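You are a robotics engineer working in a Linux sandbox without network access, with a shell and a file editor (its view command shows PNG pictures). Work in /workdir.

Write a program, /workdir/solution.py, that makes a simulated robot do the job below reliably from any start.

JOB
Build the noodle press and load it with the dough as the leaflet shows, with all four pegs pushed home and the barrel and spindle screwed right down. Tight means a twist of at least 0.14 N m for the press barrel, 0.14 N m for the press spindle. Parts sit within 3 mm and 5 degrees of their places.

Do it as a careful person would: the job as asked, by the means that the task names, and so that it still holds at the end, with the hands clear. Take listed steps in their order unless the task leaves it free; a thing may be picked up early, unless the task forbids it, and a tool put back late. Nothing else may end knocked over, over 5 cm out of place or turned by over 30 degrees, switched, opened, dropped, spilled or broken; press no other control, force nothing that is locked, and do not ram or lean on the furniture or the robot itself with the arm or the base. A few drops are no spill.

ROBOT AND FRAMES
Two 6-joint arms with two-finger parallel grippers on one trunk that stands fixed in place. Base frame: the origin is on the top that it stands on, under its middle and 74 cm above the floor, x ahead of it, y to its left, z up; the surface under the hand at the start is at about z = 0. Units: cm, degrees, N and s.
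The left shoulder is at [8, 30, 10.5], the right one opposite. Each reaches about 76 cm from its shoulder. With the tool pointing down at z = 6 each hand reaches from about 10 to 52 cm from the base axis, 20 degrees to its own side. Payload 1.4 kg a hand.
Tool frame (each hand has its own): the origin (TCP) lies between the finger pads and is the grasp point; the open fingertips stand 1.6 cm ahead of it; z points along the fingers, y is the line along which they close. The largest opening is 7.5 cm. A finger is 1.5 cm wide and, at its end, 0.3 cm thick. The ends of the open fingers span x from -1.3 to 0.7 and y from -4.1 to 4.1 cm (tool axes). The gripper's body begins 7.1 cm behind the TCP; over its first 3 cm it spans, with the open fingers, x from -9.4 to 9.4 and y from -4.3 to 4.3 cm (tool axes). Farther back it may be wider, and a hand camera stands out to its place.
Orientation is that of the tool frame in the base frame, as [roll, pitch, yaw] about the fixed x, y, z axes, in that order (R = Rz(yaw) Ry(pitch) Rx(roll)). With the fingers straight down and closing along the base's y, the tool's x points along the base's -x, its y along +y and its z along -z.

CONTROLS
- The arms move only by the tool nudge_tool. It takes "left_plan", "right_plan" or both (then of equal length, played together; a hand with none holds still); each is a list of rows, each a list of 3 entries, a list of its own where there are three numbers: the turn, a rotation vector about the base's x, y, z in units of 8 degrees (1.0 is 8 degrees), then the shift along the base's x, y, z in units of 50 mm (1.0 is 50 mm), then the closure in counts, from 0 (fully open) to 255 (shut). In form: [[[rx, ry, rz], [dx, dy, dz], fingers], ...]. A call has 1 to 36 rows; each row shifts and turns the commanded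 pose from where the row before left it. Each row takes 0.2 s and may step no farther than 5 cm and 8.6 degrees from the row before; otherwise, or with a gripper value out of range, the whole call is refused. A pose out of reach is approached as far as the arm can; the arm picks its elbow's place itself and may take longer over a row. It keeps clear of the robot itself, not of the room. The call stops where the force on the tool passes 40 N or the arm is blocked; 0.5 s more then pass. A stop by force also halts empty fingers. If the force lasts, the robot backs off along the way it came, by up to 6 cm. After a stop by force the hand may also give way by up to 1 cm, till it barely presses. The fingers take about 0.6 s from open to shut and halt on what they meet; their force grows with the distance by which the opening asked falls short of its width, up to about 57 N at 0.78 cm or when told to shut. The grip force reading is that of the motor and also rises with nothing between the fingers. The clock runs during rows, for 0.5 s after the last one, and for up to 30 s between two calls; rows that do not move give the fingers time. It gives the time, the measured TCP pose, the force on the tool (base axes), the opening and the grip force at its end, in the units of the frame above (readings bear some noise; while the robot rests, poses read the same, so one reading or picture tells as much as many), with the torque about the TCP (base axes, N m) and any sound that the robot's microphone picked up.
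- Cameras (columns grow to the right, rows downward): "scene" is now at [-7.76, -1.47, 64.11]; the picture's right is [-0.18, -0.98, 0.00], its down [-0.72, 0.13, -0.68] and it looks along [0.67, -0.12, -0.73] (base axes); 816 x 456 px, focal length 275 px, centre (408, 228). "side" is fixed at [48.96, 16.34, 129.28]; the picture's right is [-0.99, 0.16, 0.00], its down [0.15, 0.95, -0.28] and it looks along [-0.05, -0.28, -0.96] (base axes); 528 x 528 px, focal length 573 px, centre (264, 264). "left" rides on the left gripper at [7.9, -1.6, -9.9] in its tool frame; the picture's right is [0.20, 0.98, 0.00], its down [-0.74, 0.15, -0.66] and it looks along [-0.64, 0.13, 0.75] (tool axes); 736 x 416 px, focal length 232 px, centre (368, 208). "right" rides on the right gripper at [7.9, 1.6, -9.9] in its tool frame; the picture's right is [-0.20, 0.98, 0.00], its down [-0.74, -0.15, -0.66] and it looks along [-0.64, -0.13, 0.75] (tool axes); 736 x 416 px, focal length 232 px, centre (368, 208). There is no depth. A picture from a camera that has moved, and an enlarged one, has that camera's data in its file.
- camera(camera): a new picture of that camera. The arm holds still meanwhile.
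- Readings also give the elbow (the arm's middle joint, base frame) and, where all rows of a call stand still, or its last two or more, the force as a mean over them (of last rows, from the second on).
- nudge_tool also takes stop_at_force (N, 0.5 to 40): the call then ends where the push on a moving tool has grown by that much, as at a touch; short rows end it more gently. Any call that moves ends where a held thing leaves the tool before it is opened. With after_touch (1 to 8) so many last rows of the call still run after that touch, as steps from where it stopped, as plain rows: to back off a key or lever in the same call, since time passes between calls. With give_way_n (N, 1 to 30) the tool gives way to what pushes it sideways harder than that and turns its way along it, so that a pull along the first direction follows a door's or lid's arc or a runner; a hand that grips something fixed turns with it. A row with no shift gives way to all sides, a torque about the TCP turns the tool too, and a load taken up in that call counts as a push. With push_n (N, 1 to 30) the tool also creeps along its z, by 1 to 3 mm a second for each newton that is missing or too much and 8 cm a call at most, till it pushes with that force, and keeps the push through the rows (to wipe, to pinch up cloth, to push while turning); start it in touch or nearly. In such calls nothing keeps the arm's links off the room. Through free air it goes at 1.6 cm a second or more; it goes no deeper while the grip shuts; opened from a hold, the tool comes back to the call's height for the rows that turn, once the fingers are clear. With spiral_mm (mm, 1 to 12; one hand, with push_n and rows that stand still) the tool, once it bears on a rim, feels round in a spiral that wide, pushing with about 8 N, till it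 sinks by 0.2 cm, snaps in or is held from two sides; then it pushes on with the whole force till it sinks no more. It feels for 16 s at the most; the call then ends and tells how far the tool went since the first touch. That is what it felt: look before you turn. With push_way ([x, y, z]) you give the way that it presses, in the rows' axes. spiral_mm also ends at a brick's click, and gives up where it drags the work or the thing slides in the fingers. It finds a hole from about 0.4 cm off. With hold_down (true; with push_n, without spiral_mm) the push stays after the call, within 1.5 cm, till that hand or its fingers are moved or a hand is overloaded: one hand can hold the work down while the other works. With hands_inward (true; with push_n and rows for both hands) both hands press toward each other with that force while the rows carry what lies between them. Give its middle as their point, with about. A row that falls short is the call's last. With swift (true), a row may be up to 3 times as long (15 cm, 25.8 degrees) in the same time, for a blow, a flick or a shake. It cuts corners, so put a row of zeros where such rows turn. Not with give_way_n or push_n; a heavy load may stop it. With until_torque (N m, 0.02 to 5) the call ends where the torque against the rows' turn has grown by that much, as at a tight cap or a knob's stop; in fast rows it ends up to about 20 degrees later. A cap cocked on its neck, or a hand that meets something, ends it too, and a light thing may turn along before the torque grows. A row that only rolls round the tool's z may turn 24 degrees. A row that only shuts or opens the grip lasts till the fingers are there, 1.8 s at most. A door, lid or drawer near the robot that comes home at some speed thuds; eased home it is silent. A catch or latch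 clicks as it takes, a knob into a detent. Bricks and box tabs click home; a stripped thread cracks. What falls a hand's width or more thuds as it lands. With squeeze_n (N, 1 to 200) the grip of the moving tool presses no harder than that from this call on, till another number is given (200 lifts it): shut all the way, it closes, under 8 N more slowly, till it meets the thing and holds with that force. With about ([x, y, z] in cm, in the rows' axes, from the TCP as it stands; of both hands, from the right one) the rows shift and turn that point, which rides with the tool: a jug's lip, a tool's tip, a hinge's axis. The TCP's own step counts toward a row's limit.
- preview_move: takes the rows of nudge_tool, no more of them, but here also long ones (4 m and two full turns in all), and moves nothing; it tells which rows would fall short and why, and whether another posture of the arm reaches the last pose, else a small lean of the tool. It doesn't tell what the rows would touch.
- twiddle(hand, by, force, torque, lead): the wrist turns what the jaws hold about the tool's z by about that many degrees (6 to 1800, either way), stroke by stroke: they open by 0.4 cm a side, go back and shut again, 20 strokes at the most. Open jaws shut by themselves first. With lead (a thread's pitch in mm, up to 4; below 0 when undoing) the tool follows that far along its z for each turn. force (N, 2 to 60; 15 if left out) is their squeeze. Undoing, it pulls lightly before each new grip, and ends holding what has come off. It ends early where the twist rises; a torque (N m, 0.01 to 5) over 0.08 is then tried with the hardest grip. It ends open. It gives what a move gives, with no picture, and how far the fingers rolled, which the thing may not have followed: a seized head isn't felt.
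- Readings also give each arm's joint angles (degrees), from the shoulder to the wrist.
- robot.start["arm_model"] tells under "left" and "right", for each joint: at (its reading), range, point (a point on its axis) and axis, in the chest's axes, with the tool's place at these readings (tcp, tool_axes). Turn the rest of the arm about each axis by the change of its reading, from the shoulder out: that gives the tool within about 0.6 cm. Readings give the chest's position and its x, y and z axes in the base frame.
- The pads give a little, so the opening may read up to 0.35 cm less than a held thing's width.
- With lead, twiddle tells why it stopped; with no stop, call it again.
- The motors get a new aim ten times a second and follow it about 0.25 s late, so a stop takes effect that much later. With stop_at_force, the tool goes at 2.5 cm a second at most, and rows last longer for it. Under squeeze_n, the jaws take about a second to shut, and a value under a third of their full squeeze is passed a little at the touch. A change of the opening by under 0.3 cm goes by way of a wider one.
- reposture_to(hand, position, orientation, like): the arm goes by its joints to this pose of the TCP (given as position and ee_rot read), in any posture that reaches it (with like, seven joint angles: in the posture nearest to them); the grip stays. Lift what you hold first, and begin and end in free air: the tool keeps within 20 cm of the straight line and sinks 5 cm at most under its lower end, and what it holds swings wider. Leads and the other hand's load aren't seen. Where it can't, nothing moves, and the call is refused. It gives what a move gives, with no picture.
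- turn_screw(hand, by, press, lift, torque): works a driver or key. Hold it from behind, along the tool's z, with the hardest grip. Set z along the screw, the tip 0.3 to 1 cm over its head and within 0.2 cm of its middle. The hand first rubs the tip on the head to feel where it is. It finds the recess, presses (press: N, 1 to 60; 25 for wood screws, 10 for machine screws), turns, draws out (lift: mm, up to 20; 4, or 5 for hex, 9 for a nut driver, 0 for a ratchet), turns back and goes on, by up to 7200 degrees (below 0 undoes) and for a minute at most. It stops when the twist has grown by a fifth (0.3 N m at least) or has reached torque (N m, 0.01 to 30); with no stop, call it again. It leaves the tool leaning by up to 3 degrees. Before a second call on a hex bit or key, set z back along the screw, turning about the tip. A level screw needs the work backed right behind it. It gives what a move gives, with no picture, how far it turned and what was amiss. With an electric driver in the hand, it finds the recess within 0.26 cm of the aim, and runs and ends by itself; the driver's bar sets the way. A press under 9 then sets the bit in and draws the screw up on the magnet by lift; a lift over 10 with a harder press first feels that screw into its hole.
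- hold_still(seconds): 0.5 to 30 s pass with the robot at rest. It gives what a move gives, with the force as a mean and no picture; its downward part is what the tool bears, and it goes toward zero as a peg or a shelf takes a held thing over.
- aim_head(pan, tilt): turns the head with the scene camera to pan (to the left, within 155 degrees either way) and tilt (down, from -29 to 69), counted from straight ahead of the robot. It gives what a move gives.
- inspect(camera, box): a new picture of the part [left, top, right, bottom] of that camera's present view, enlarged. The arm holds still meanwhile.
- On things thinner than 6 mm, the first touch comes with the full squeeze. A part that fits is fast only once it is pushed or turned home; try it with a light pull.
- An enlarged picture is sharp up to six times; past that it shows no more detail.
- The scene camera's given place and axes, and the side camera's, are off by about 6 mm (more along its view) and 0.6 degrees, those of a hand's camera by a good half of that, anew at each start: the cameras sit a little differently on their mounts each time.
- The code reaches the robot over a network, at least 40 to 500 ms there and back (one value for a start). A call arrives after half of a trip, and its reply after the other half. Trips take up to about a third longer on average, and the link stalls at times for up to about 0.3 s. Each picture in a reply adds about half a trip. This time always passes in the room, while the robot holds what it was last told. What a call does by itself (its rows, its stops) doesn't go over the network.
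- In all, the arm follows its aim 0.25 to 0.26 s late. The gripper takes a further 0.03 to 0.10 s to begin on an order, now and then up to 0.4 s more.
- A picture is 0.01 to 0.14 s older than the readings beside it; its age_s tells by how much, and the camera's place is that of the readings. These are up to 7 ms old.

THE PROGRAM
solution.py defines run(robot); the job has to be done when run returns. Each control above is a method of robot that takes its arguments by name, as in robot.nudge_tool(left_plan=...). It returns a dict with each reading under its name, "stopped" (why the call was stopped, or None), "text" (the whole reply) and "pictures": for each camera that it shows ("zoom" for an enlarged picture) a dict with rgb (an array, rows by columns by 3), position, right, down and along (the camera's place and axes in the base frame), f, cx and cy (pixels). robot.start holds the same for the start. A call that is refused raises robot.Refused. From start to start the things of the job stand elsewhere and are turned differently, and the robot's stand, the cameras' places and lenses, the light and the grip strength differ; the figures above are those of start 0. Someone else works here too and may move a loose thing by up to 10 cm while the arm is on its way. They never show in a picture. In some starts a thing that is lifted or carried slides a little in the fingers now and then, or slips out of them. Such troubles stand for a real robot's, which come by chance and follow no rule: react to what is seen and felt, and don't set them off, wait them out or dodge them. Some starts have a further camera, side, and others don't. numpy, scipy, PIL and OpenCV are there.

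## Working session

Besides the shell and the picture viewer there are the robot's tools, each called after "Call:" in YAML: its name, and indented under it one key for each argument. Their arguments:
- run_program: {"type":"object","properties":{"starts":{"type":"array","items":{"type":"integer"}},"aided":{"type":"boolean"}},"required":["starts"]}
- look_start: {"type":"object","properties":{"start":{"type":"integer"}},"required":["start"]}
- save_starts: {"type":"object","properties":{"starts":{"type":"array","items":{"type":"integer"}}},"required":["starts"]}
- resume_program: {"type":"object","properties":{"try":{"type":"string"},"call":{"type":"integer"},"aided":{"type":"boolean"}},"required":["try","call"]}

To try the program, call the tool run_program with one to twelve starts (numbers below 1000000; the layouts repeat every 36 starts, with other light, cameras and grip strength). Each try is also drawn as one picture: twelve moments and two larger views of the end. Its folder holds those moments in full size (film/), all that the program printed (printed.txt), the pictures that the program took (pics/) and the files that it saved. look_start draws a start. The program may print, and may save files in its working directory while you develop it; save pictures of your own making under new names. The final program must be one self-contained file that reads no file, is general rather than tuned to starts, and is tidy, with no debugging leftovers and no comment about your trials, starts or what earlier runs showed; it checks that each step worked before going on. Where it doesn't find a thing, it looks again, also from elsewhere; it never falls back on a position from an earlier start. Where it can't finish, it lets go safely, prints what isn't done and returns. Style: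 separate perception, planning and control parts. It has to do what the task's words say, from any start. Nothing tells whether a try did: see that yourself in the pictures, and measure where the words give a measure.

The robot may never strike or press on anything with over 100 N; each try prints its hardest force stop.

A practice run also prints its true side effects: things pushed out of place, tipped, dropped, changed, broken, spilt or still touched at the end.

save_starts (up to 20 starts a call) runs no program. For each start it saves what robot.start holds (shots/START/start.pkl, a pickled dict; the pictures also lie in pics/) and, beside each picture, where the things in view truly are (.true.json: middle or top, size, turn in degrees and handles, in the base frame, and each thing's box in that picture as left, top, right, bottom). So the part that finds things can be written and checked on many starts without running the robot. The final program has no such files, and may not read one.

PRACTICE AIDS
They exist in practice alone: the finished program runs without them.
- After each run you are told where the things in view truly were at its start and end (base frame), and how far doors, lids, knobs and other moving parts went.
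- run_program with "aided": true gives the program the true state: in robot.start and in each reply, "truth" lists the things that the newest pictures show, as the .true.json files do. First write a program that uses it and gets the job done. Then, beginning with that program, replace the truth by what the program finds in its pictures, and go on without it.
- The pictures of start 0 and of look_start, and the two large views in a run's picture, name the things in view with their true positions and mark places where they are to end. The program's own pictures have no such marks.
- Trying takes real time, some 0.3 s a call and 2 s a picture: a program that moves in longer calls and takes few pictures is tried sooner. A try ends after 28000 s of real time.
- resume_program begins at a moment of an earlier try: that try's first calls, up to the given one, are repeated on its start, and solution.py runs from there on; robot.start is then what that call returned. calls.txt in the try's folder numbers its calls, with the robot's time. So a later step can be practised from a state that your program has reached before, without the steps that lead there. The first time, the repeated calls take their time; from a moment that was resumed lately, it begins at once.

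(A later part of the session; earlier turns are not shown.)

```bash
cd /workdir; cat src/52_holds.py src/54_planner.py src/60_arm.py
```

```text
# ======================================================================
# Planning: how to hold a part, and where to put it
# ======================================================================

# A hold: the tool's pose on the part, the part's pose, and where the empty hand comes from or leaves to.
Hold = namedtuple('Hold', 'cost grip tool part back')
FINGER_GAP = 0.9
BACK_OFF = 4.5
STANDOFF = 1.2      # a part waits so far from the press before it goes in


def opening_for(width, gap=FINGER_GAP):
    return np.minimum(width + 2 * gap, OPEN)


def best_holds(room, grips, poses, way, gap=FINGER_GAP):
    """For each grip the best hold on a part at one of poses, from which it can be shifted along way."""
    tools = poses @ np.array([grip.pose for grip in grips])[:, None]
    widths = np.array([grip.width for grip in grips])[:, None] + np.zeros(tools.shape[:2])

    def add(cost, moved_tools, opening, share):
        alive = np.isfinite(cost)
        cost = cost.copy()
        if alive.any():
            cost[alive] += share * room.cost(moved_tools[alive], opening[alive])
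        return cost

    cost = add(np.zeros(widths.shape), tools, opening_for(widths, gap), 1.0)
    for offset in way:
        cost = add(cost, shift(offset) @ tools, widths, 0.7 / len(way))
    backward = -tools[..., :3, 2]
    options = []
    level_way = unit(backward * [1, 1, 0] + 0.1 * UP)
    for direction, lean, extra in ((backward, 0, 0.0), (UP + 0 * backward, 0, 0.1), (level_way, 10, 0.2)):
        option = np.where(np.sum(direction * backward, -1) < 0.55, np.inf, cost + extra)
        back, half_way = (shift(share * BACK_OFF * direction) @ tools @ rot_y(-share * lean) for share in (1, 0.5))
        for stop in (back, half_way):
            option = add(option, stop, opening_for(widths, gap), 0.25)
        options.append((option, back))
    costs, backs = (np.array(values) for values in zip(*options))
    holds = []
    for g, grip in enumerate(grips):
        option, p = np.unravel_index(costs[:, g].argmin(), costs[:, g].shape)
        holds.append(Hold(costs[option, g, p], grip, tools[g, p], poses[p], backs[option, g, p]))
    return holds


def lift_for(kind):
    return 3.5 if kind is POST else 2.5


def holds_on_table(model, bodies, kind, T, grips):
    """The holds for picking a part up at T, or for putting it down there."""
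    floor = apply(T, kind.shape.vertices())[:, 2].min()
    room = Room(model, bodies, [(kind.shape, T)], floor)
    return best_holds(room, grips, T @ kind.turns, [lift_for(kind) * UP])


def holds_at_seat(model, bodies, press, seat, grips):
    """The holds for bringing a part to its seat."""
    entry = press[:3, :3] @ seat.entry
    T = shift(seat.drop * entry) @ press @ seat.pose
    span = seat.travel + STANDOFF - seat.drop
    way = np.outer(np.linspace(0, span, int(span / 4) + 2)[1:], entry)
    return best_holds(Room(model, bodies, [(seat.kind.shape, T)]), grips, T @ seat.kind.turns, way, 0.5)


# A move: an arm takes a part by a hold; put is where it sets it down for a new grip, if it has to.
Move = namedtuple('Move', 'cost arm part take put')


def total(hold):
    return hold.cost + hold.grip.cost


def feasible(holds, count):
    return sorted((hold for hold in holds if np.isfinite(hold.cost)), key=total)[:count]


class Planner:
    """Chooses the press's site, and the arm and the grip for each part."""
    PARK = np.array([-30.0, -20, 78, 72, 90, 0])
    REGRIP = 3.5      # what it costs to put a part down and take it anew

    def __init__(self, world, arms):
        self.world, self.arms = world, arms
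        self.site = None

    def bodies(self, arm, without=()):
        """What is in an arm's way while the other one is parked."""
        other, = (one for one in self.arms if one is not arm)
        return self.world.bodies(without) + [(arm_shape(other.model, self.PARK), ORIGIN)]

    def on_table(self, arm, part, T, grips):
        return holds_on_table(arm.model, self.bodies(arm, [part]), part.kind, T, grips)

    def at_seat(self, arm, seat, grips, without=()):
        return holds_at_seat(arm.model, self.bodies(arm, without), self.world.one(BASE).T, seat, grips)

    def choose_site(self):
        """A place for the base between the trays, at which the arms can do every step."""
        base, trays = self.world.one(BASE), self.world.trays()
        sites = np.array([shift(x, y, 0) @ rot_z(90 + 0.7 * azimuth((x - 6, y)) + turn)
                          for x in np.arange(29, 42, 1.5) for y in np.arange(-16, 24, 1.0)
                          for turn in (-30, -20, -10, 0, 10, 20, 30)])
        skins = apply(sites, BASE.skin)
        x, y = sites[:, 0, 3], sites[:, 1, 3]
        turn = np.arctan2(sites[:, 1, 0], sites[:, 0, 0]) / RAD - 90 - 0.7 * np.arctan2(y, x - 6) / RAD
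        gap = Obstacles([(tray.shape, tray.T) for tray in trays]).gap(skins)
        cost = ((x - 34) / 3.5) ** 2 + (y / 9) ** 2 + (turn / 12) ** 2 + 0.5 * (3 - gap) ** 2
        cost[(gap < 0.8) | (self.world.floor_at(skins).max(1) > 0)] = np.inf
        for part in self.world.things:
            if part.kind in KIT and part is not base:
                cost += 1.5 * self.crowds(sites, part)
        best = np.inf, None
        for _ in range(14):
            k = cost.argmin()
            if np.isinf(cost[k]) or cost[k] > best[0] - 6:
                break
            work = self.work_at(sites[k])
            best = min(best, (0.5 * cost[k] + work, sites[k]), key=lambda pair: pair[0])
            cost[(np.hypot(x - x[k], y - y[k]) < 2.5) & (abs(turn - turn[k]) < 5)] = np.inf
        if best[1] is None:
            raise Stuck('there is no place on the table at which the arms can build the press')
        self.site = best[1]

    @staticmethod
    def crowds(sites, part):
        """Whether a part is in the way of a base at each of these sites."""
        local = np.abs(apply(inverse(sites) @ part.T, part.kind.skin))
        gap = np.maximum(local[..., 0] - 11.5, local[..., 1] - 5.5).min(-1)
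        return gap < (1.5 if part.kind is POST else 3.0)

    def work_at(self, site):
        """How awkward all steps together are with the base at a site."""
        shape, work = BASE.shape, 0.0
        fixed = self.world.bodies([thing for thing in self.world.things if thing.kind in KIT])
        for seat in LEAFLET_ORDER:
            work += min(total(hold) for arm in self.arms
                        for hold in holds_at_seat(arm.model, fixed + [(shape, site)], site, seat, seat.kind.grips))
            shape = shape.joined(seat.kind.shape, seat.pose)
            if np.isinf(work):
                break
        return work

    def spots(self, part, away_from_site=1.5):
        """Poses at which a part could stand free, and how tight it is there."""
        kind = part.kind
        places = grid((6, -56), (62, 56), 3.5)
        yaws = np.arange(0, kind.period or 1, 20)
        poses = (shift(places)[:, None] @ rot_z(yaws)).reshape(-1, 4, 4)
        floors = self.world.floor_at(apply(poses, kind.skin))
        poses[:, 2, 3] = floors.max(1)
        skins = apply(poses, kind.skin)
        gap = Obstacles(self.world.bodies([part])).gap(skins)
        local = np.abs(apply(inverse(self.site), skins.reshape(-1, 3))).reshape(skins.shape)
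        from_site = np.maximum(local[..., 0] - 11.5, local[..., 1] - 5.5).min(1)
        free = (np.ptp(floors, axis=1) == 0) & (gap > 1.0) & (from_site > away_from_site)
        return poses[free], (0.4 * (3 - gap) + 2 * np.exp(-from_site / 6))[free]

    def reach_costs(self, arm, kind, poses, holds):
        """For each hold's grip and each pose, a first guess at the cost from the arm's reach alone."""
        turns = kind.turns[::2] if len(kind.turns) > 2 else kind.turns
        room = Room(arm.model, [])
        return np.array([total(hold) + room.reach_cost(poses[:, None] @ turns @ hold.grip.pose)[1].min(1)
                         for hold in holds]).reshape(len(holds), len(poses))

    def regrip(self, part, takes, gives, away_from_site=1.5):
        """The best move that takes a part by one of takes, and sets it down for one of gives."""
        poses, cost = self.spots(part, away_from_site)
        cost = cost + 0.01 * np.linalg.norm(poses[:, :3, 3] - part.T[:3, 3], axis=1)
        guess = cost.copy()
        for holds in (takes, gives):
            guess += np.concatenate([self.reach_costs(arm, part.kind, poses, holds[arm]) for arm in holds]
                                    + [np.full((1, len(poses)), np.inf)]).min(0)
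        best = Move(np.inf, None, part, None, None)
        for tried in range(70):
            k = guess.argmin()
            if np.isinf(guess[k]) or (tried > 12 and guess[k] > best.cost - 1.0):
                break
            guess += 0.25 * (np.linalg.norm(poses[:, :3, 3] - poses[k, :3, 3], axis=1) < 6)
            guess[k] = np.inf
            put, again = (min(((total(a) + b.cost, arm, a, b) for arm in holds if holds[arm] for a, b in
                               zip(holds[arm], self.on_table(arm, part, poses[k], [h.grip for h in holds[arm]]))),
                              key=lambda option: option[0]) for holds in (takes, gives))
            if put[0] + again[0] + cost[k] < best.cost:
                best = Move(put[0] + again[0] + cost[k], put[1], part, put[2], poses[k])
        return best

    def next_move(self, parts, gives):
        """The first move toward having one of parts in a hand by one of the grips of gives."""
        options, takes = [], {}
        for part in parts:
            holds = {arm: self.on_table(arm, part, part.T, part.kind.grips) for arm in self.arms}
            takes[part] = {arm: feasible(holds[arm], 6) for arm in self.arms}
            options += [Move(total(take) + give.cost, arm, part, take, None)
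                        for arm in gives for take, give in zip(holds[arm], gives[arm])]
        best = min(options, key=lambda move: move.cost)
        ends = {arm: feasible(gives[arm], 4) for arm in gives}
        if any(ends.values()) and best.cost > min(total(hold) for holds in ends.values() for hold in holds) + self.REGRIP:
            handy = sorted((part for part in parts if any(takes[part].values())),
                           key=lambda part: min(total(hold) for holds in takes[part].values() for hold in holds))
            for part in handy[:2]:
                move = self.regrip(part, takes[part], ends)
                best = min(best, move._replace(cost=move.cost + self.REGRIP - 1.5), key=lambda move: move.cost)
        if np.isinf(best.cost):
            raise Stuck('no arm can take the %s and bring it to its place' % parts[0].kind.name)
        return best

    def move_to_seat(self, seat):
        parts = self.world.all(seat.kind)
        return self.next_move(parts, {arm: self.at_seat(arm, seat, seat.kind.grips) for arm in self.arms})

    def move_to_site(self):
        base = self.world.one(BASE)
        return self.next_move([base], {arm: self.on_table(arm, base, self.site, BASE.grips) for arm in self.arms})

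    def move_off_site(self, part):
        """A move that sets a part down away from the site, handy for its own step."""
        seat = next(seat for seat in LEAFLET_ORDER if seat.kind is part.kind)
        takes = {arm: feasible(self.on_table(arm, part, part.T, part.kind.grips), 6) for arm in self.arms}
        gives = {arm: feasible(holds_at_seat(arm.model, [], self.site, seat, part.kind.grips), 6) for arm in self.arms}
        move = self.regrip(part, takes, gives, 4.5) if any(takes.values()) else None
        if move is None or np.isinf(move.cost):
            raise Stuck('the %s cannot be moved out of the way' % part.kind.name)
        return move

    def viewpoints(self, arm, target, variant):
        """Postures high over the table from which the hand camera sees a point, the roomiest first."""
        foot = arm.linkage.foot
        tilt, swing, roll, aside = ((8, 0, 0, 0), (22, 14, 30, 25), (15, -14, -30, -25), (30, 0, 0, 40))[variant]
        tools = []
        for radius, extra in itertools.product((22, 27, 33), (0, -12, 12, -30, 30)):
            place = foot + radius * rot_z(azimuth(target - foot) + aside + extra)[:3, 0]
            place[2] = 14 + tilt / 5
            tools.append(hand_at(place, azimuth(target - place), tilt) @ rot_x(swing) @ rot_z(roll))
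        room = Room(arm.model, self.bodies(arm))
        q, cost = room.reach_cost(np.array(tools))
        q, cost = q[np.isfinite(cost)], cost[np.isfinite(cost)] + 0.03 * np.flatnonzero(np.isfinite(cost))
        if not len(q):
            return q
        roomy = np.all(room.leeway(q, OPEN, None) > [2.9, 8], 1)
        return q[roomy][np.argsort(cost[roomy])]


# ======================================================================
# Control: one arm
# ======================================================================

class Mishap(Exception):
    """Something went otherwise than planned; a new look and another try may mend it."""


class Arm:
    """Moves an arm to true poses, making up for the lag of its joints."""
    ROW = np.array([3.8, 6.5, 12.0])      # cm, degrees of the tool and degrees of a joint in a row at full pace
    GIVE = np.array([0.7, 0.7, 0.7, 5.0, 5.0, 5.0])      # degrees that a joint gives for each N m

    def __init__(self, robot, side):
        self.robot, self.side, self.model = robot, side, ArmModel(side)
        self.linkage = self.model.linkage
        self.q = None
        self.read(robot.start)
        self.command = self.linkage.tool(self.q)
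        self.aim = self.q                   # the posture last asked for
        self.sense = np.zeros(6)            # the way that each joint last turned
        self.friction = np.array([0.22, 0.3, 0.25, 0.4, 0.27, 0.27])
        self.trim = np.zeros(6)
        self.fingers = 0
        self.held = None                    # a thing whose pose is given in the tool's frame
        self.grip = None
        self.fingers_seen = False

    def read(self, reply):
        roll, pitch, yaw = reply[self.side + '_ee_rot']
        q = self.linkage.solve(shift(reply[self.side + '_position']) @ rot_z(yaw) @ rot_y(pitch) @ rot_x(roll))
        if not np.isfinite(q).all():
            q = np.delete(reply[self.side + '_joint angles'], 2)
        if self.q is not None:
            self.model.travel(self.q, q)
        self.q, self.opening = q, reply[self.side + '_opening']

    @property
    def tool(self):
        return self.model.tool(self.q)

    def carry(self, thing):
        self.held = thing
        self.model.load = thing.kind.weight if thing else 0.0

    def droop(self, q):
        return self.GIVE * (self.linkage.gravity(q, self.model.load) - self.linkage.gravity(q, 0.0))

    def send(self, commands, **options):
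        """Plays commanded poses, one to a row; gives why it was stopped, if it was."""
        for k in range(0, len(commands), 36):
            some = commands[k:k + 36]
            steps = step_between(np.r_[self.command[None], some[:-1]], some)
            rows = [[(step[:3] / (8 * RAD)).tolist(), (step[3:] / 5).tolist(), self.fingers] for step in steps]
            reply = self.robot.nudge_tool(**{self.side + '_plan': rows}, **options)
            self.read(reply)
            self.command = some[-1]
            if reply['stopped']:
                self.aim, self.trim, self.sense = self.q, np.zeros(6), np.zeros(6)
                self.command = self.linkage.tool(self.q - self.droop(self.q))
                return reply['stopped']
        return None

    def timed(self, postures, pace):
        """Postures for rows along a chain of postures, starting and ending gently."""
        fine = np.concatenate([np.linspace(a, b, int(np.abs(b - a).max() / 2) + 1, endpoint=False)
                               for a, b in zip(postures, postures[1:])] + [postures[-1:]])
        tools = self.linkage.tool(fine)
        steps = step_between(tools[:-1], tools[1:])
        sizes = np.c_[np.linalg.norm(steps[:, 3:], axis=1), np.linalg.norm(steps[:, :3], axis=1) / RAD,
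                      np.abs(np.diff(fine, axis=0)).max(1)]
        clock = np.r_[0, np.cumsum((sizes / self.ROW).max(1) / pace + 1e-9)]
        for count in itertools.count(1):
            speeds = np.minimum(1, np.minimum(np.arange(1, count + 1), np.arange(count, 0, -1)) / 3.5)
            if speeds.sum() >= clock[-1]:
                times = np.cumsum(speeds) * clock[-1] / speeds.sum()
                return np.stack([np.interp(times, clock, column) for column in fine.T], 1)

    def follow(self, postures, pace=1.0, free=True, **options):
        """Goes through postures. free says that the move ends touching nothing, so that its lag tells something."""
        start = self.aim
        rows = self.timed(np.r_[start[None], postures], pace)
        lags, anchor = [], start
        for q in rows:
            turned = np.abs(q - anchor) > 0.07
            self.sense = np.where(turned, np.sign(q - anchor), self.sense)
            anchor = np.where(turned, q, anchor)
            lags.append(self.friction * self.sense + self.trim * np.exp(-(length(q - start) / 25) ** 2))
        self.trim = lags[-1] - self.friction * self.sense
        self.aim = rows[-1]
        commands = self.linkage.tool(rows + lags - self.droop(rows))
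        stopped = self.send(self.within_rows(np.r_[commands, commands[-1:]]), **options)
        if free and not stopped:
            miss, far = self.aim - self.q, np.abs(self.aim - start) > 2
            lesson = np.clip(0.2 * miss * self.sense, -0.06, 0.06) * far
            self.friction = np.clip(self.friction + lesson, 0.08, 0.9)
            self.trim = np.clip(self.trim + 0.85 * miss - lesson * self.sense, -3, 3)
        return stopped

    def within_rows(self, commands):
        """The commands, with poses put between those that lie too far apart for one row."""
        chain = np.r_[self.command[None], commands]
        steps = step_between(chain[:-1], chain[1:])
        counts = np.maximum(np.linalg.norm(steps[:, 3:], axis=1) / 4.9, np.linalg.norm(steps[:, :3], axis=1) / RAD / 8.4)
        return np.concatenate([moved(T, np.outer(np.arange(1, n + 1) / n, step))
                               for T, step, n in zip(chain, steps, counts.astype(int) + 1)])

    def trace(self, poses, pace=0.4, free=True, **options):
        """Moves the tool through true poses."""
        postures = self.model.solve(poses)
        if np.any(self.linkage.margin(postures) < -3):
            raise Mishap('a pose is out of reach')
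        return self.follow(postures, pace, free, **options)

    def slide(self, T, pace=0.4, free=True, **options):
        """Moves the tool straight to a true pose."""
        return self.trace(straight(self.model.tool(self.aim), T), pace, free, **options)

    def settle(self, T, tolerance=0.07, tries=3):
        """Slides to a pose in free air, and corrects what the joints' friction leaves over."""
        for _ in range(tries):
            stopped = self.slide(T)
            if stopped:
                raise Mishap(stopped)
            move, turn = distance_between(self.tool, T)
            if move < tolerance and turn < 10 * tolerance:
                break

    def set_opening(self, opening):
        """The fingers take this opening during the next move."""
        self.fingers = int(round(255 * (1 - min(opening, OPEN) / OPEN)))

    def open(self, opening):
        self.set_opening(opening)
        self.send(np.array([self.command] * 2))

    def shut(self, squeeze):
        self.fingers = 255
        for _ in range(4):
            before = self.opening
            self.send(np.array([self.command] * 3), squeeze_n=squeeze)
            if squeeze > 8 or abs(self.opening - before) < 0.05:
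                break
```

```bash
cd /workdir; cat src/70_skills.py src/80_job.py dev/harness.py dev/r1.py dev/b.sh dev/pv.py
```

```text
# ======================================================================
# Control: taking, carrying and setting down
# ======================================================================

class Hands:
    """The skills that move parts about the table."""

    def __init__(self, robot):
        self.robot, self.world = robot, World()
        self.arms = [Arm(robot, 'left'), Arm(robot, 'right')]
        self.eyes = Eyes(robot, self.world, self.arms)
        self.planner = Planner(self.world, self.arms)

    def fold_arms(self):
        """Draws both arms in and up, out of the scene camera's way, before anything is known of the table."""
        for arm in self.arms:
            heading = arm.q[0]
            arm.set_opening(OPEN)
            for posture in ([heading, -18, 85, 80, 90, 0], np.r_[heading, Planner.PARK[1:]], Planner.PARK):
                arm.follow(np.array([posture]))

    def travel(self, arm, goal, opening=None):
        """Goes to a posture by a free way; the other arm makes room first."""
        for other in self.arms:
            if other is not arm:
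                self.park(other)
        self.go(arm, goal, opening)

    def go(self, arm, goal, opening=None):
        load = apply(arm.held.T, arm.held.kind.skin) if arm.held else None
        room = Room(arm.model, self.planner.bodies(arm) if self.is_parked(self.other(arm)) else
                    self.world.bodies() + [(arm_shape(self.other(arm).model, self.other(arm).q), ORIGIN)])
        way = room.route(arm.aim, goal, max(arm.opening, opening or 0), load)
        if opening:
            arm.set_opening(opening)
        stopped = arm.follow(way[1:], 0.7 if arm.held else 1.0)
        if stopped:
            raise Mishap(stopped)

    def other(self, arm):
        return self.arms[1 - self.arms.index(arm)]

    @staticmethod
    def is_parked(arm):
        return np.abs(arm.aim - Planner.PARK).max() < 2

    def park(self, arm):
        if not self.is_parked(arm):
            self.go(arm, Planner.PARK)

    def calibrate(self, arm):
        """Lets the hand camera see the table from several postures, to learn the arm's errors."""
        tray = self.world.one(FRAME_TRAY if arm.side == 'left' else FITTINGS_TRAY)
        base = self.world.one(BASE) or tray
        good = 0
        for target, variant in ((tray, 0), (tray, 1), (base, 2), (base, 1), (tray, 2), (base, 0), (tray, 3)):
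            for posture in self.planner.viewpoints(arm, target.centre, variant)[:1]:
                self.travel(arm, posture, OPEN)
                if not arm.fingers_seen:
                    arm.fingers_seen = self.eyes.calibrate_fingers(arm)
                good += self.eyes.look(arm)
            if good == 4:
                return
        if good < 2:
            raise Stuck('the %s hand camera does not show the things on the table' % arm.side)

    def approach(self, arm, part, hold):
        """Brings the open hand before a part and looks at it; gives the hold as it is now."""
        opening = opening_for(hold.grip.width)
        self.travel(arm, arm.model.solve(hold.back), opening)
        for _ in range(3):
            before = part.T
            if not self.eyes.look(arm, part, apply(part.T, part.shape.vertices()) if part.kind.bulk < 12 else None):
                raise Mishap('the %s is not where it was' % part.kind.name)
            motion = part.T @ inverse(before)
            hold = hold._replace(tool=motion @ hold.tool, back=motion @ hold.back, part=motion @ hold.part)
            move, turn = distance_between(arm.tool, hold.back)
            if move > 1.5 or turn > 12:
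                raise Mishap('the %s is not as it was' % part.kind.name)
            if move < 0.6 and turn < 4:
                break
            arm.settle(hold.back, 0.3)
        return hold

    def pick(self, arm, part, hold):
        kind, hold = part.kind, self.approach(arm, part, hold)
        way_in = step_between(hold.tool, hold.back)
        arm.settle(moved(hold.tool, way_in * 0.5), 0.1)
        arm.settle(moved(hold.tool, way_in * 0.04), 0.12, 2)
        arm.shut(kind.squeeze)
        if not -0.55 < arm.opening - hold.grip.width < 0.35:
            gripped = arm.opening
            arm.open(opening_for(max(gripped, hold.grip.width)))
            arm.slide(hold.back)
            raise Mishap('the fingers shut to %.1f cm on the %s' % (gripped, kind.name))
        planned = inverse(hold.grip.pose)
        off = step_between(planned, inverse(arm.tool) @ hold.part) * [0, 1, 0, 1, 0, 1]
        self.world.things.remove(part)
        part.T, arm.grip = moved(planned, off), hold.grip
        arm.carry(part)
        stopped = arm.slide(shift(lift_for(kind) * UP) @ arm.model.tool(arm.aim), 0.3)
        if stopped:
            raise Mishap(stopped)

    def present_grip(self, arm):
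        return [arm.grip._replace(pose=inverse(arm.held.T))]

    def put_down(self, arm, T):
        """Sets the held part on the table at T."""
        part = arm.held
        hold, = self.planner.on_table(arm, part, T, [arm.grip])
        if np.isinf(hold.cost):
            raise Mishap('the %s cannot be set down there' % part.kind.name)
        above = shift(lift_for(part.kind) * UP) @ hold.part
        self.travel(arm, arm.model.solve(above @ inverse(part.T)))
        if not self.eyes.look(arm):
            raise Mishap('the %s is not seen in the hand' % part.kind.name)
        tool = hold.part @ inverse(part.T)
        arm.settle(shift(0.8 * UP) @ tool, 0.15, 2)
        arm.slide(shift(-0.12 * UP) @ tool, 0.15, False)
        self.release(arm, tool @ inverse(hold.tool) @ hold.back, FINGER_GAP)
        part.T = hold.part
        self.world.things.append(part)

    def release(self, arm, back, gap):
        """Lets the surface take the held part's weight, opens, and backs off."""
        arm.carry(None)
        arm.follow(arm.aim[None], 0.2, False)
        arm.open(opening_for(arm.grip.width, gap))
        arm.slide(back)

    def make(self, move):
        self.pick(move.arm, move.part, move.take)
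        if move.put is not None:
            self.put_down(move.arm, move.put)


class Job(Hands):
    def get_ready(self):
        self.fold_arms()
        self.robot.aim_head(pan=0, tilt=55)
        self.eyes.map_table(self.eyes.survey())
        for arm in self.arms:
            self.calibrate(arm)
        self.planner.choose_site()

    def place_base(self):
        base = self.world.one(BASE)
        for part in list(self.world.things):
            if part.kind in KIT and part is not base and self.planner.crowds(self.planner.site, part):
                self.make(self.planner.move_off_site(part))
        move = self.planner.move_to_site()
        self.make(move)
        self.put_down(move.arm, self.planner.site)
        self.eyes.look(move.arm, base)


# ---- dev harness ----
import pickle as _pk, time as _tm, os as _os, traceback as _tb, builtins as _bi
np.set_printoptions(precision=2,suppress=True,linewidth=220)
cv2.setNumThreads(1)
_LOG=open('log.txt','w'); _T0=_tm.time(); _ST=dict(calls=0,time=0,last=None,pic=0)
def log(*a): _LOG.write('#%d t%.0f '%(_ST['calls'],_ST['time'])+' '.join(('%.2f'%x if isinstance(x,(float,np.floating)) else str(x)) for x in a)+'\n'); _LOG.flush()
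def ps(T): return '(%.2f %.2f %.2f y%.1f t%.1f)'%(*T[:3,3],yaw_of(T),tilt_of(T))
def dv(A,B): s=step_between(A,B); return '[%.2f %.2f %.2f | %.1f %.1f %.1f]'%(*s[3:],*(s[:3]/RAD))
class Rob:
    def __init__(s,r): s.r=r; s.start=r.start; s.Refused=r.Refused; _ST['last']=r.start; _ST['time']=r.start['time']
    def __getattr__(s,n):
        def f(**k):
            out=getattr(s.r,n)(**k); _ST['calls']+=1
            if 'time' in out: _ST['time']=out['time']
            if 'left_position' in out: _ST['last']=out
            if out.get('truth'): _ST['truth']=out['truth']
            if out.get('stopped'): log('STOPPED',out['stopped'])
            snd=[l for l in out.get('text','').split('\n') if 'sound' in l.lower() or 'hear' in l.lower()]
            if snd: log('SOUND',snd)
            return out
        return f
def wrapm(cls,name,after=None,before=None):
    f=getattr(cls,name)
    def g(self,*a,**k):
        if before: before(self,*a,**k)
        t=_tm.process_time(); r=f(self,*a,**k)
        if after: after(self,r,_tm.process_time()-t,*a,**k)
        return r
    setattr(cls,name,g)
def _fl(self,r,dt,postures,pace=1.0,free=True,**k):
    L=_ST['last']; log('   mv',self.side[0],'free' if free else 'CONT',ps(self.tool),'miss',dv(self.model.tool(self.aim),self.tool),'F',L[self.side+'_wrist_force'],'M',L[self.side+'_wrist_torque'],'op %.2f'%self.opening,k or '')
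wrapm(Arm,'follow',_fl)
wrapm(Arm,'shut',lambda s,r,dt,*a: log('   shut',s.side,a,s.opening,_ST['last'][s.side+'_finger_force']))
_FITS=[]; _fit0=fit
def fit(sights,*a,**k):
    r=_fit0(sights,*a,**k); _FITS.extend(sights); del _FITS[:-300]; return r
def overlay(name,views):
    ims=[]
    for v in views:
        im=v.rgb.copy(); last={}
        for s in _FITS:
            if s.view.rgb is v.rgb and hasattr(s,'points'): last[(id(s.shape),)+tuple(np.round(s.pose.T[:2,3]/3))]=s
        for s in last.values():
            if len(s.points):
                for p,w in zip(s.view.project(apply(s.pose.T,s.points)),s.support): cv2.circle(im,(int(p[0]*16),int(p[1]*16)),8,(0,255,0) if w>.5 else (255,0,255),-1,cv2.LINE_AA,4)
        ims.append(im)
    cv2.imwrite(name+'.jpg',np.concatenate(ims,1)[...,::-1],[cv2.IMWRITE_JPEG_QUALITY,92])
def _lb(self,arm,thing=None,*a,**k): _ST['b']=(arm.tool,thing.T if thing else None,arm.held.T if arm.held else None); _ST['q']=[]
def _la(self,r,dt,arm,thing=None,*a,**k):
    b=_ST['b']; n='k%04d'%_ST['calls']
    log('  LOOK',n,arm.side,r,'q',' '.join(_ST['q']),'tool',dv(b[0],arm.tool),(thing.kind.name+dv(b[1],thing.T)) if thing else '',('held '+dv(b[2],arm.held.T)) if arm.held and b[2] is not None else '','cpu %.1f'%dt)
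    overlay(n,self.views)
wrapm(Eyes,'look',_la,_lb)
for _n in ('measure_held','place_camera','measure'):
    wrapm(Eyes,_n,(lambda n: lambda s,r,dt,*a,**k: _ST.setdefault('q',[]).append('%s=%.2f'%(n[-4:],r[0] if isinstance(r,tuple) else r)))(_n))
wrapm(Eyes,'calibrate_fingers',lambda s,r,dt,arm: log('  fingers',arm.side,r,dv(ArmModel(arm.side).mount,arm.model.mount)))
wrapm(Finder,'find',lambda s,r,dt,*a,**k: log('  FOUND',[(t.kind.name,ps(t.T)) for t in r] if len(r)<6 else len(r),'cpu %.1f'%dt))
def _mv(s,m,dt,*a): log(' PLAN',m.arm.side,m.part.kind.name,ps(m.part.T),'cost %.1f'%m.cost,'grip',[g is m.take.grip for g in m.part.kind.grips].index(True),'tool tilt %.0f head %.0f'%(180-tilt_of(m.take.tool),azimuth(-m.take.tool[:3,0]+m.take.tool[:3,2])),'put',ps(m.put) if m.put is not None else None,'cpu %.1f'%dt)
wrapm(Planner,'next_move',_mv); wrapm(Planner,'move_off_site',_mv)
wrapm(Planner,'choose_site',lambda s,r,dt: log(' SITE',ps(s.site),'cpu %.1f'%dt))
wrapm(Room,'route',lambda s,r,dt,*a,**k: log('   route',len(r),'cpu %.1f'%dt) if len(r)>2 else None)
_KINDS={k.name:k for k in list(KIT)+[FRAME_TRAY,FITTINGS_TRAY]}
def dump(job,name):
    th=lambda t:(t.kind.name,t.T)
    d=dict(things=[th(t) for t in job.world.things],site=job.planner.site,scene=job.eyes.scene.T if job.eyes.scene else None,calls=_ST['calls'],seated=[(s.name,T) for s,T in getattr(job.world,'seated',[])],
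      arms=[dict({k:v for k,v in vars(a).items() if isinstance(v,(np.ndarray,int,float,bool))},model={k:v for k,v in vars(a.model).items() if k!='linkage'},held=th(a.held) if a.held else None,grip=tuple(a.grip) if a.grip else None) for a in job.arms])
    _pk.dump(d,open('st_%s.pkl'%name,'wb')); log('STATE',name,'real %.0f'%(_tm.time()-_T0))
def load(job,path):
    d=_pk.load(open(path,'rb')); mk=lambda t:Thing(_KINDS[t[0]],t[1])
    job.world.things[:]=[mk(t) for t in d['things']]; job.planner.site=d['site']; job.eyes.scene=Estimate(d['scene']); _ST['calls']=d['calls']
    for n,T in d['seated']: job.world.add_to_press([s for s in LEAFLET_ORDER if s.name==n][0],T)
    for a,x in zip(job.arms,d['arms']):
        vars(a.model).update(x.pop('model')); h=x.pop('held'); g=x.pop('grip'); vars(a).update(x); a.held=mk(h) if h else None; a.grip=Grip(*g) if g else None
def resume(job):
    "finds the saved state whose arm postures are those of robot.start"
    import glob
    if job.robot.start['time']<1: return None
    start=_os.getcwd().split('_start')[-1].split('_')[0]; best=[]
    for f in glob.glob('/workdir/runs/*_start%s*/st_*.pkl'%start):
        d=_pk.load(open(f,'rb')); best.append((round(sum(np.abs(a.q-x['q']).max() for a,x in zip(job.arms,d['arms'])),1),f))
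    e,f=min(best); load(job,f); log('RESUMED',f,e); return f.split('st_')[-1][:-4]
def run(robot):
    job=Job(Rob(robot))
    try:
        if not resume(job):
            job.get_ready()
            for a in job.arms: log(a.side,a.model.state[:18]/np.r_[[1]*12,[RAD]*3,1,1,1],'friction',a.friction)
            dump(job,'ready')
        job.place_base(); dump(job,'base')
    except Exception: log(_tb.format_exc()); print(_tb.format_exc()[-600:])
#!/bin/sh
# builds solution.py from src, the harness and a dev script
cd /workdir; cat src/*.py dev/harness.py "$@" > solution.py; python -c "import ast;ast.parse(open('/workdir/solution.py').read())"
import pickle,glob,sys,time
def L(*names):
    return ''.join(open(f).read() for n in names for f in sorted(glob.glob('/workdir/src/%s*.py'%n)))
def camT(c):
    T=np.eye(4); R=np.c_[c['right'],c['down'],c['along']]; U,_,V=np.linalg.svd(R); T[:3,:3]=U@V; T[:3,3]=c['position']; return T
def draw(view,sights,name=None,scale=1):
    im=cv2.resize(view.rgb,None,fx=scale,fy=scale,interpolation=cv2.INTER_CUBIC).copy()
    for s in sights:
        if s.view is not view or not len(s.points): continue
        u=(view.project(apply(s.pose.T,s.points))+.5)*scale-.5
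        sup=s.support if len(getattr(s,'support',[]))==len(u) else np.ones(len(u))
        for p,w in zip(u,sup): cv2.circle(im,(int(p[0]*16),int(p[1]*16)),12,(0,255,0) if w>.5 else (255,0,255),-1,cv2.LINE_AA,4)
    if name: cv2.imwrite(name,im[...,::-1])
    return im
def sheet(ims,cols,name):
    w=max(i.shape[1] for i in ims);h=max(i.shape[0] for i in ims)
    o=np.zeros((((len(ims)-1)//cols+1)*h,cols*w,3),np.uint8)
    for k,i in enumerate(ims): o[(k//cols)*h:(k//cols)*h+i.shape[0],(k%cols)*w:(k%cols)*w+i.shape[1]]=i
    cv2.imwrite(name,o[...,::-1])
def true_pose(t):
    return shift(t['centre'][0],t['centre'][1],t['foot_top_z'][0])@rot_z(t['yaw'])
```

```bash
cd /workdir; cat runs/010_start4/log.txt | cut -c1-260; ls runs/010_start4 runs/010_start4/film
```

```text
#1 t2    mv l free (29.24 29.97 28.19 y179.4 t146.7) miss [0.08 0.14 0.08 | 0.2 -0.1 -0.1] F [-0.9, -0.3, 0.1] M [-0.02, -0.02, 0.02] op 7.49 
#2 t5    mv l free (31.70 29.75 34.78 y179.1 t129.6) miss [-0.08 -0.06 0.29 | 0.3 -0.3 -0.2] F [0.1, -0.4, -0.5] M [0.0, 0.03, -0.03] op 7.49 
#3 t7    mv l free (28.17 43.20 34.67 y-149.2 t129.2) miss [-0.11 0.10 0.24 | 0.5 -0.6 0.4] F [-0.1, -0.3, -0.3] M [0.0, -0.03, -0.01] op 7.49 
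#4 t10    mv r free (29.34 -29.98 28.08 y-179.4 t146.6) miss [0.18 -0.13 -0.03 | -0.3 -0.2 0.0] F [0.8, 0.0, -0.3] M [0.0, -0.01, 0.02] op 7.49 
#5 t12    mv r free (31.67 -29.86 34.51 y-179.6 t129.9) miss [-0.12 -0.03 0.02 | -0.1 -0.0 -0.1] F [0.0, -0.6, 0.6] M [0.01, 0.0, 0.0] op 7.49 
#6 t15    mv r free (28.18 -43.20 34.91 y150.1 t129.1) miss [-0.10 -0.10 0.48 | -0.9 -0.5 0.0] F [1.4, 0.6, 0.9] M [0.0, -0.01, 0.04] op 7.49 
#14 t16   FOUND 15 cpu 6.5
#15 t30    mv l free (26.11 38.58 16.39 y-156.6 t172.4) miss [-0.08 -0.10 -0.11 | -0.2 0.3 0.1] F [0.4, 0.1, 0.4] M [-0.01, 0.0, -0.02] op 7.49 
#16 t30   fingers left True [0.06 -0.27 0.18 | 0.2 0.2 0.0]
#17 t30   LOOK k0017 left True q mera=0.78 tool [0.48 -0.61 0.12 | -1.3 -0.6 -1.3]   cpu 0.2
#18 t34    mv l free (26.82 36.74 19.31 y178.7 t153.8) miss [0.14 -0.04 0.05 | 0.1 -0.4 -0.2] F [-0.4, -0.7, -0.3] M [-0.01, 0.01, 0.02] op 7.49 
#19 t34   LOOK k0019 left True q mera=0.79 tool [0.12 0.10 -0.01 | 0.3 0.1 0.0]   cpu 0.1
#20 t37    mv l free (27.45 26.04 17.80 y-168.3 t159.9) miss [-0.03 -0.04 -0.09 | -0.0 0.4 -0.0] F [-0.9, 1.0, -0.2] M [0.04, 0.0, 0.0] op 7.49 
#21 t37   LOOK k0021 left True q mera=0.77 tool [0.02 -0.11 0.03 | -0.4 0.3 -0.1]   cpu 0.1
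#22 t41    mv l free (26.43 22.32 19.30 y135.6 t153.8) miss [0.06 -0.10 0.06 | -0.1 -0.3 -0.2] F [0.4, 0.1, 0.3] M [0.0, 0.03, 0.01] op 7.49 
#23 t41   LOOK k0023 left True q mera=0.78 tool [0.21 0.32 -0.01 | 0.0 -0.0 -0.0]   cpu 0.2
#24 t46    mv l free (29.03 42.90 34.44 y-151.4 t130.1) miss [0.10 0.21 -0.07 | -0.1 -0.0 0.2] F [-0.3, -0.2, -0.7] M [-0.04, 0.03, 0.01] op 7.49 
#25 t50    mv r free (27.15 -24.54 16.52 y-165.2 t172.3) miss [-0.13 -0.01 0.01 | 0.3 0.4 0.5] F [-0.2, -0.4, 0.6] M [0.01, -0.02, 0.0] op 7.49 
#26 t50   fingers right True [-0.04 -0.20 -0.39 | 0.1 -0.0 0.1]
#27 t50   LOOK k0027 right True q mera=0.80 tool [0.58 -0.60 0.27 | -1.3 -0.2 0.2]   cpu 0.4
#28 t54    mv r free (27.51 -26.64 19.28 y179.0 t153.8) miss [0.02 -0.11 0.02 | 0.2 -0.3 -0.3] F [1.2, 1.0, 0.5] M [0.02, 0.04, 0.04] op 7.49 
#29 t54   LOOK k0029 right True q mera=0.81 tool [0.05 0.10 -0.05 | 0.1 0.1 0.3]   cpu 0.1
#30 t58    mv r free (20.19 -13.56 17.91 y-107.4 t159.5) miss [-0.04 -0.12 0.02 | 0.1 0.2 -0.1] F [0.3, 0.3, 0.2] M [0.02, -0.02, -0.04] op 7.49 
#31 t58   LOOK k0031 right True q mera=0.78 tool [0.13 -0.25 0.02 | 0.1 0.3 -0.1]   cpu 0.1
#32 t63    mv r free (22.60 -16.16 19.25 y-165.7 t153.8) miss [-0.20 0.02 -0.02 | 0.0 -0.2 0.2] F [1.3, -0.2, 0.4] M [-0.03, 0.03, -0.01] op 7.49 
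#33 t63   LOOK k0033 right True q mera=0.81 tool [-0.09 0.13 0.04 | -0.1 0.1 0.2]   cpu 0.2
#33 t63  SITE (38.00 3.00 0.00 y93.7 t0.0) cpu 6.0
#33 t63 left [-0.43  0.18 -0.06  0.13 -1.78 -1.68  0.    0.04  0.04  0.33  0.63  0.1  -0.04 -0.8   0.01  0.54 -0.25 -0.08] friction [0.11 0.23 0.22 0.31 0.3  0.27]
#33 t63 right [ 0.09  0.1  -0.1   0.7   0.85 -0.3   0.    0.04  0.04  0.33  0.64  0.1  -0.15 -1.02  0.    0.85 -0.31 -0.06] friction [0.25 0.2  0.21 0.29 0.2  0.19]
#33 t63 STATE ready real 80
#33 t63  PLAN left base (54.00 16.81 0.03 y18.2 t0.3) cost 0.5 grip 2 tool tilt 30 head 18 put None cpu 0.0
#34 t73    mv r free (28.70 -43.49 34.60 y149.9 t130.0) miss [-0.02 -0.12 0.04 | -0.1 -0.3 -0.1] F [-0.2, 0.2, -0.9] M [-0.02, 0.02, -0.04] op 7.49 
#34 t73    route 3 cpu 0.0
#35 t77    mv l free (51.47 16.16 8.46 y-161.7 t149.8) miss [0.02 0.19 0.13 | 0.0 0.0 0.0] F [0.3, 1.6, -1.1] M [0.03, -0.04, -0.03] op 7.49 
#36 t77   LOOK k0036 left True q mera=0.73 sure=0.81 tool [0.10 0.15 -0.07 | -0.3 -0.1 -0.1] base[-0.04 0.13 -0.00 | -0.1 0.0 -0.1]  cpu 0.1
#37 t80    mv l free (52.49 16.31 6.47 y-162.1 t149.6) miss [-0.02 -0.17 0.09 | -0.1 -0.2 -0.4] F [-0.2, -0.4, 0.8] M [0.02, 0.01, 0.03] op 7.49 
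#38 t81    mv l free (52.53 16.41 6.34 y-161.8 t149.7) miss [0.02 -0.08 -0.04 | -0.2 -0.1 -0.1] F [-0.1, -0.5, 0.9] M [0.03, 0.0, 0.0] op 7.49 
#39 t83    mv l free (53.44 16.89 4.51 y-161.8 t149.9) miss [-0.06 0.09 -0.08 | 0.1 0.2 0.1] F [-1.9, -0.1, 0.3] M [-0.03, -0.02, -0.06] op 7.49 
#40 t84    mv l free (53.48 16.85 4.55 y-161.8 t149.9) miss [-0.02 0.04 -0.05 | 0.2 0.2 0.0] F [-1.2, -0.4, -0.8] M [-0.04, -0.01, -0.03] op 7.49 
#41 t86    shut left (200.0,) 6.95 50.10
#42 t88 STOPPED stopped in row 5 (left hand): the held thing left the tool; the commanded pose is now the measured one
#42 t88    mv l free (54.37 16.44 7.96 y-160.4 t147.0) miss [0.00 0.00 0.00 | 0.0 0.0 0.0] F [2.7, -1.2, -0.1] M [0.01, -0.02, 0.02] op 0.00 
#42 t88 Traceback (most recent call last):
  File "solution.py", line 2205, in run
    job.place_base(); dump(job,'base')
    ~~~~~~~~~~~~~~^^
  File "solution.py", line 2112, in place_base
    self.make(move)
    ~~~~~~~~~^^^^^^
  File "solution.py", line 2092, in make
    self.pick(move.arm, move.part, move.take)
    ~~~~~~~~~^^^^^^^^^^^^^^^^^^^^^^^^^^^^^^^^
  File "solution.py", line 2062, in pick
    raise Mishap(stopped)
<run_path>.Mishap: stopped in row 5 (left hand): the held thing left the tool; the commanded pose is now the measured one

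runs/010_start4:
calls.txt
film
film.png
k0017.jpg
k0019.jpg
k0021.jpg
k0023.jpg
k0027.jpg
k0029.jpg
k0031.jpg
k0033.jpg
k0036.jpg
log.txt
pics
printed.txt
solution.py
st_ready.pkl

runs/010_start4/film:
00_0s.png
01_7s.png
02_15s.png
03_17s.png
04_30s.png
05_37s.png
06_54s.png
07_59s.png
08_73s.png
09_80s.png
10_86s.png
11_88s.png
```

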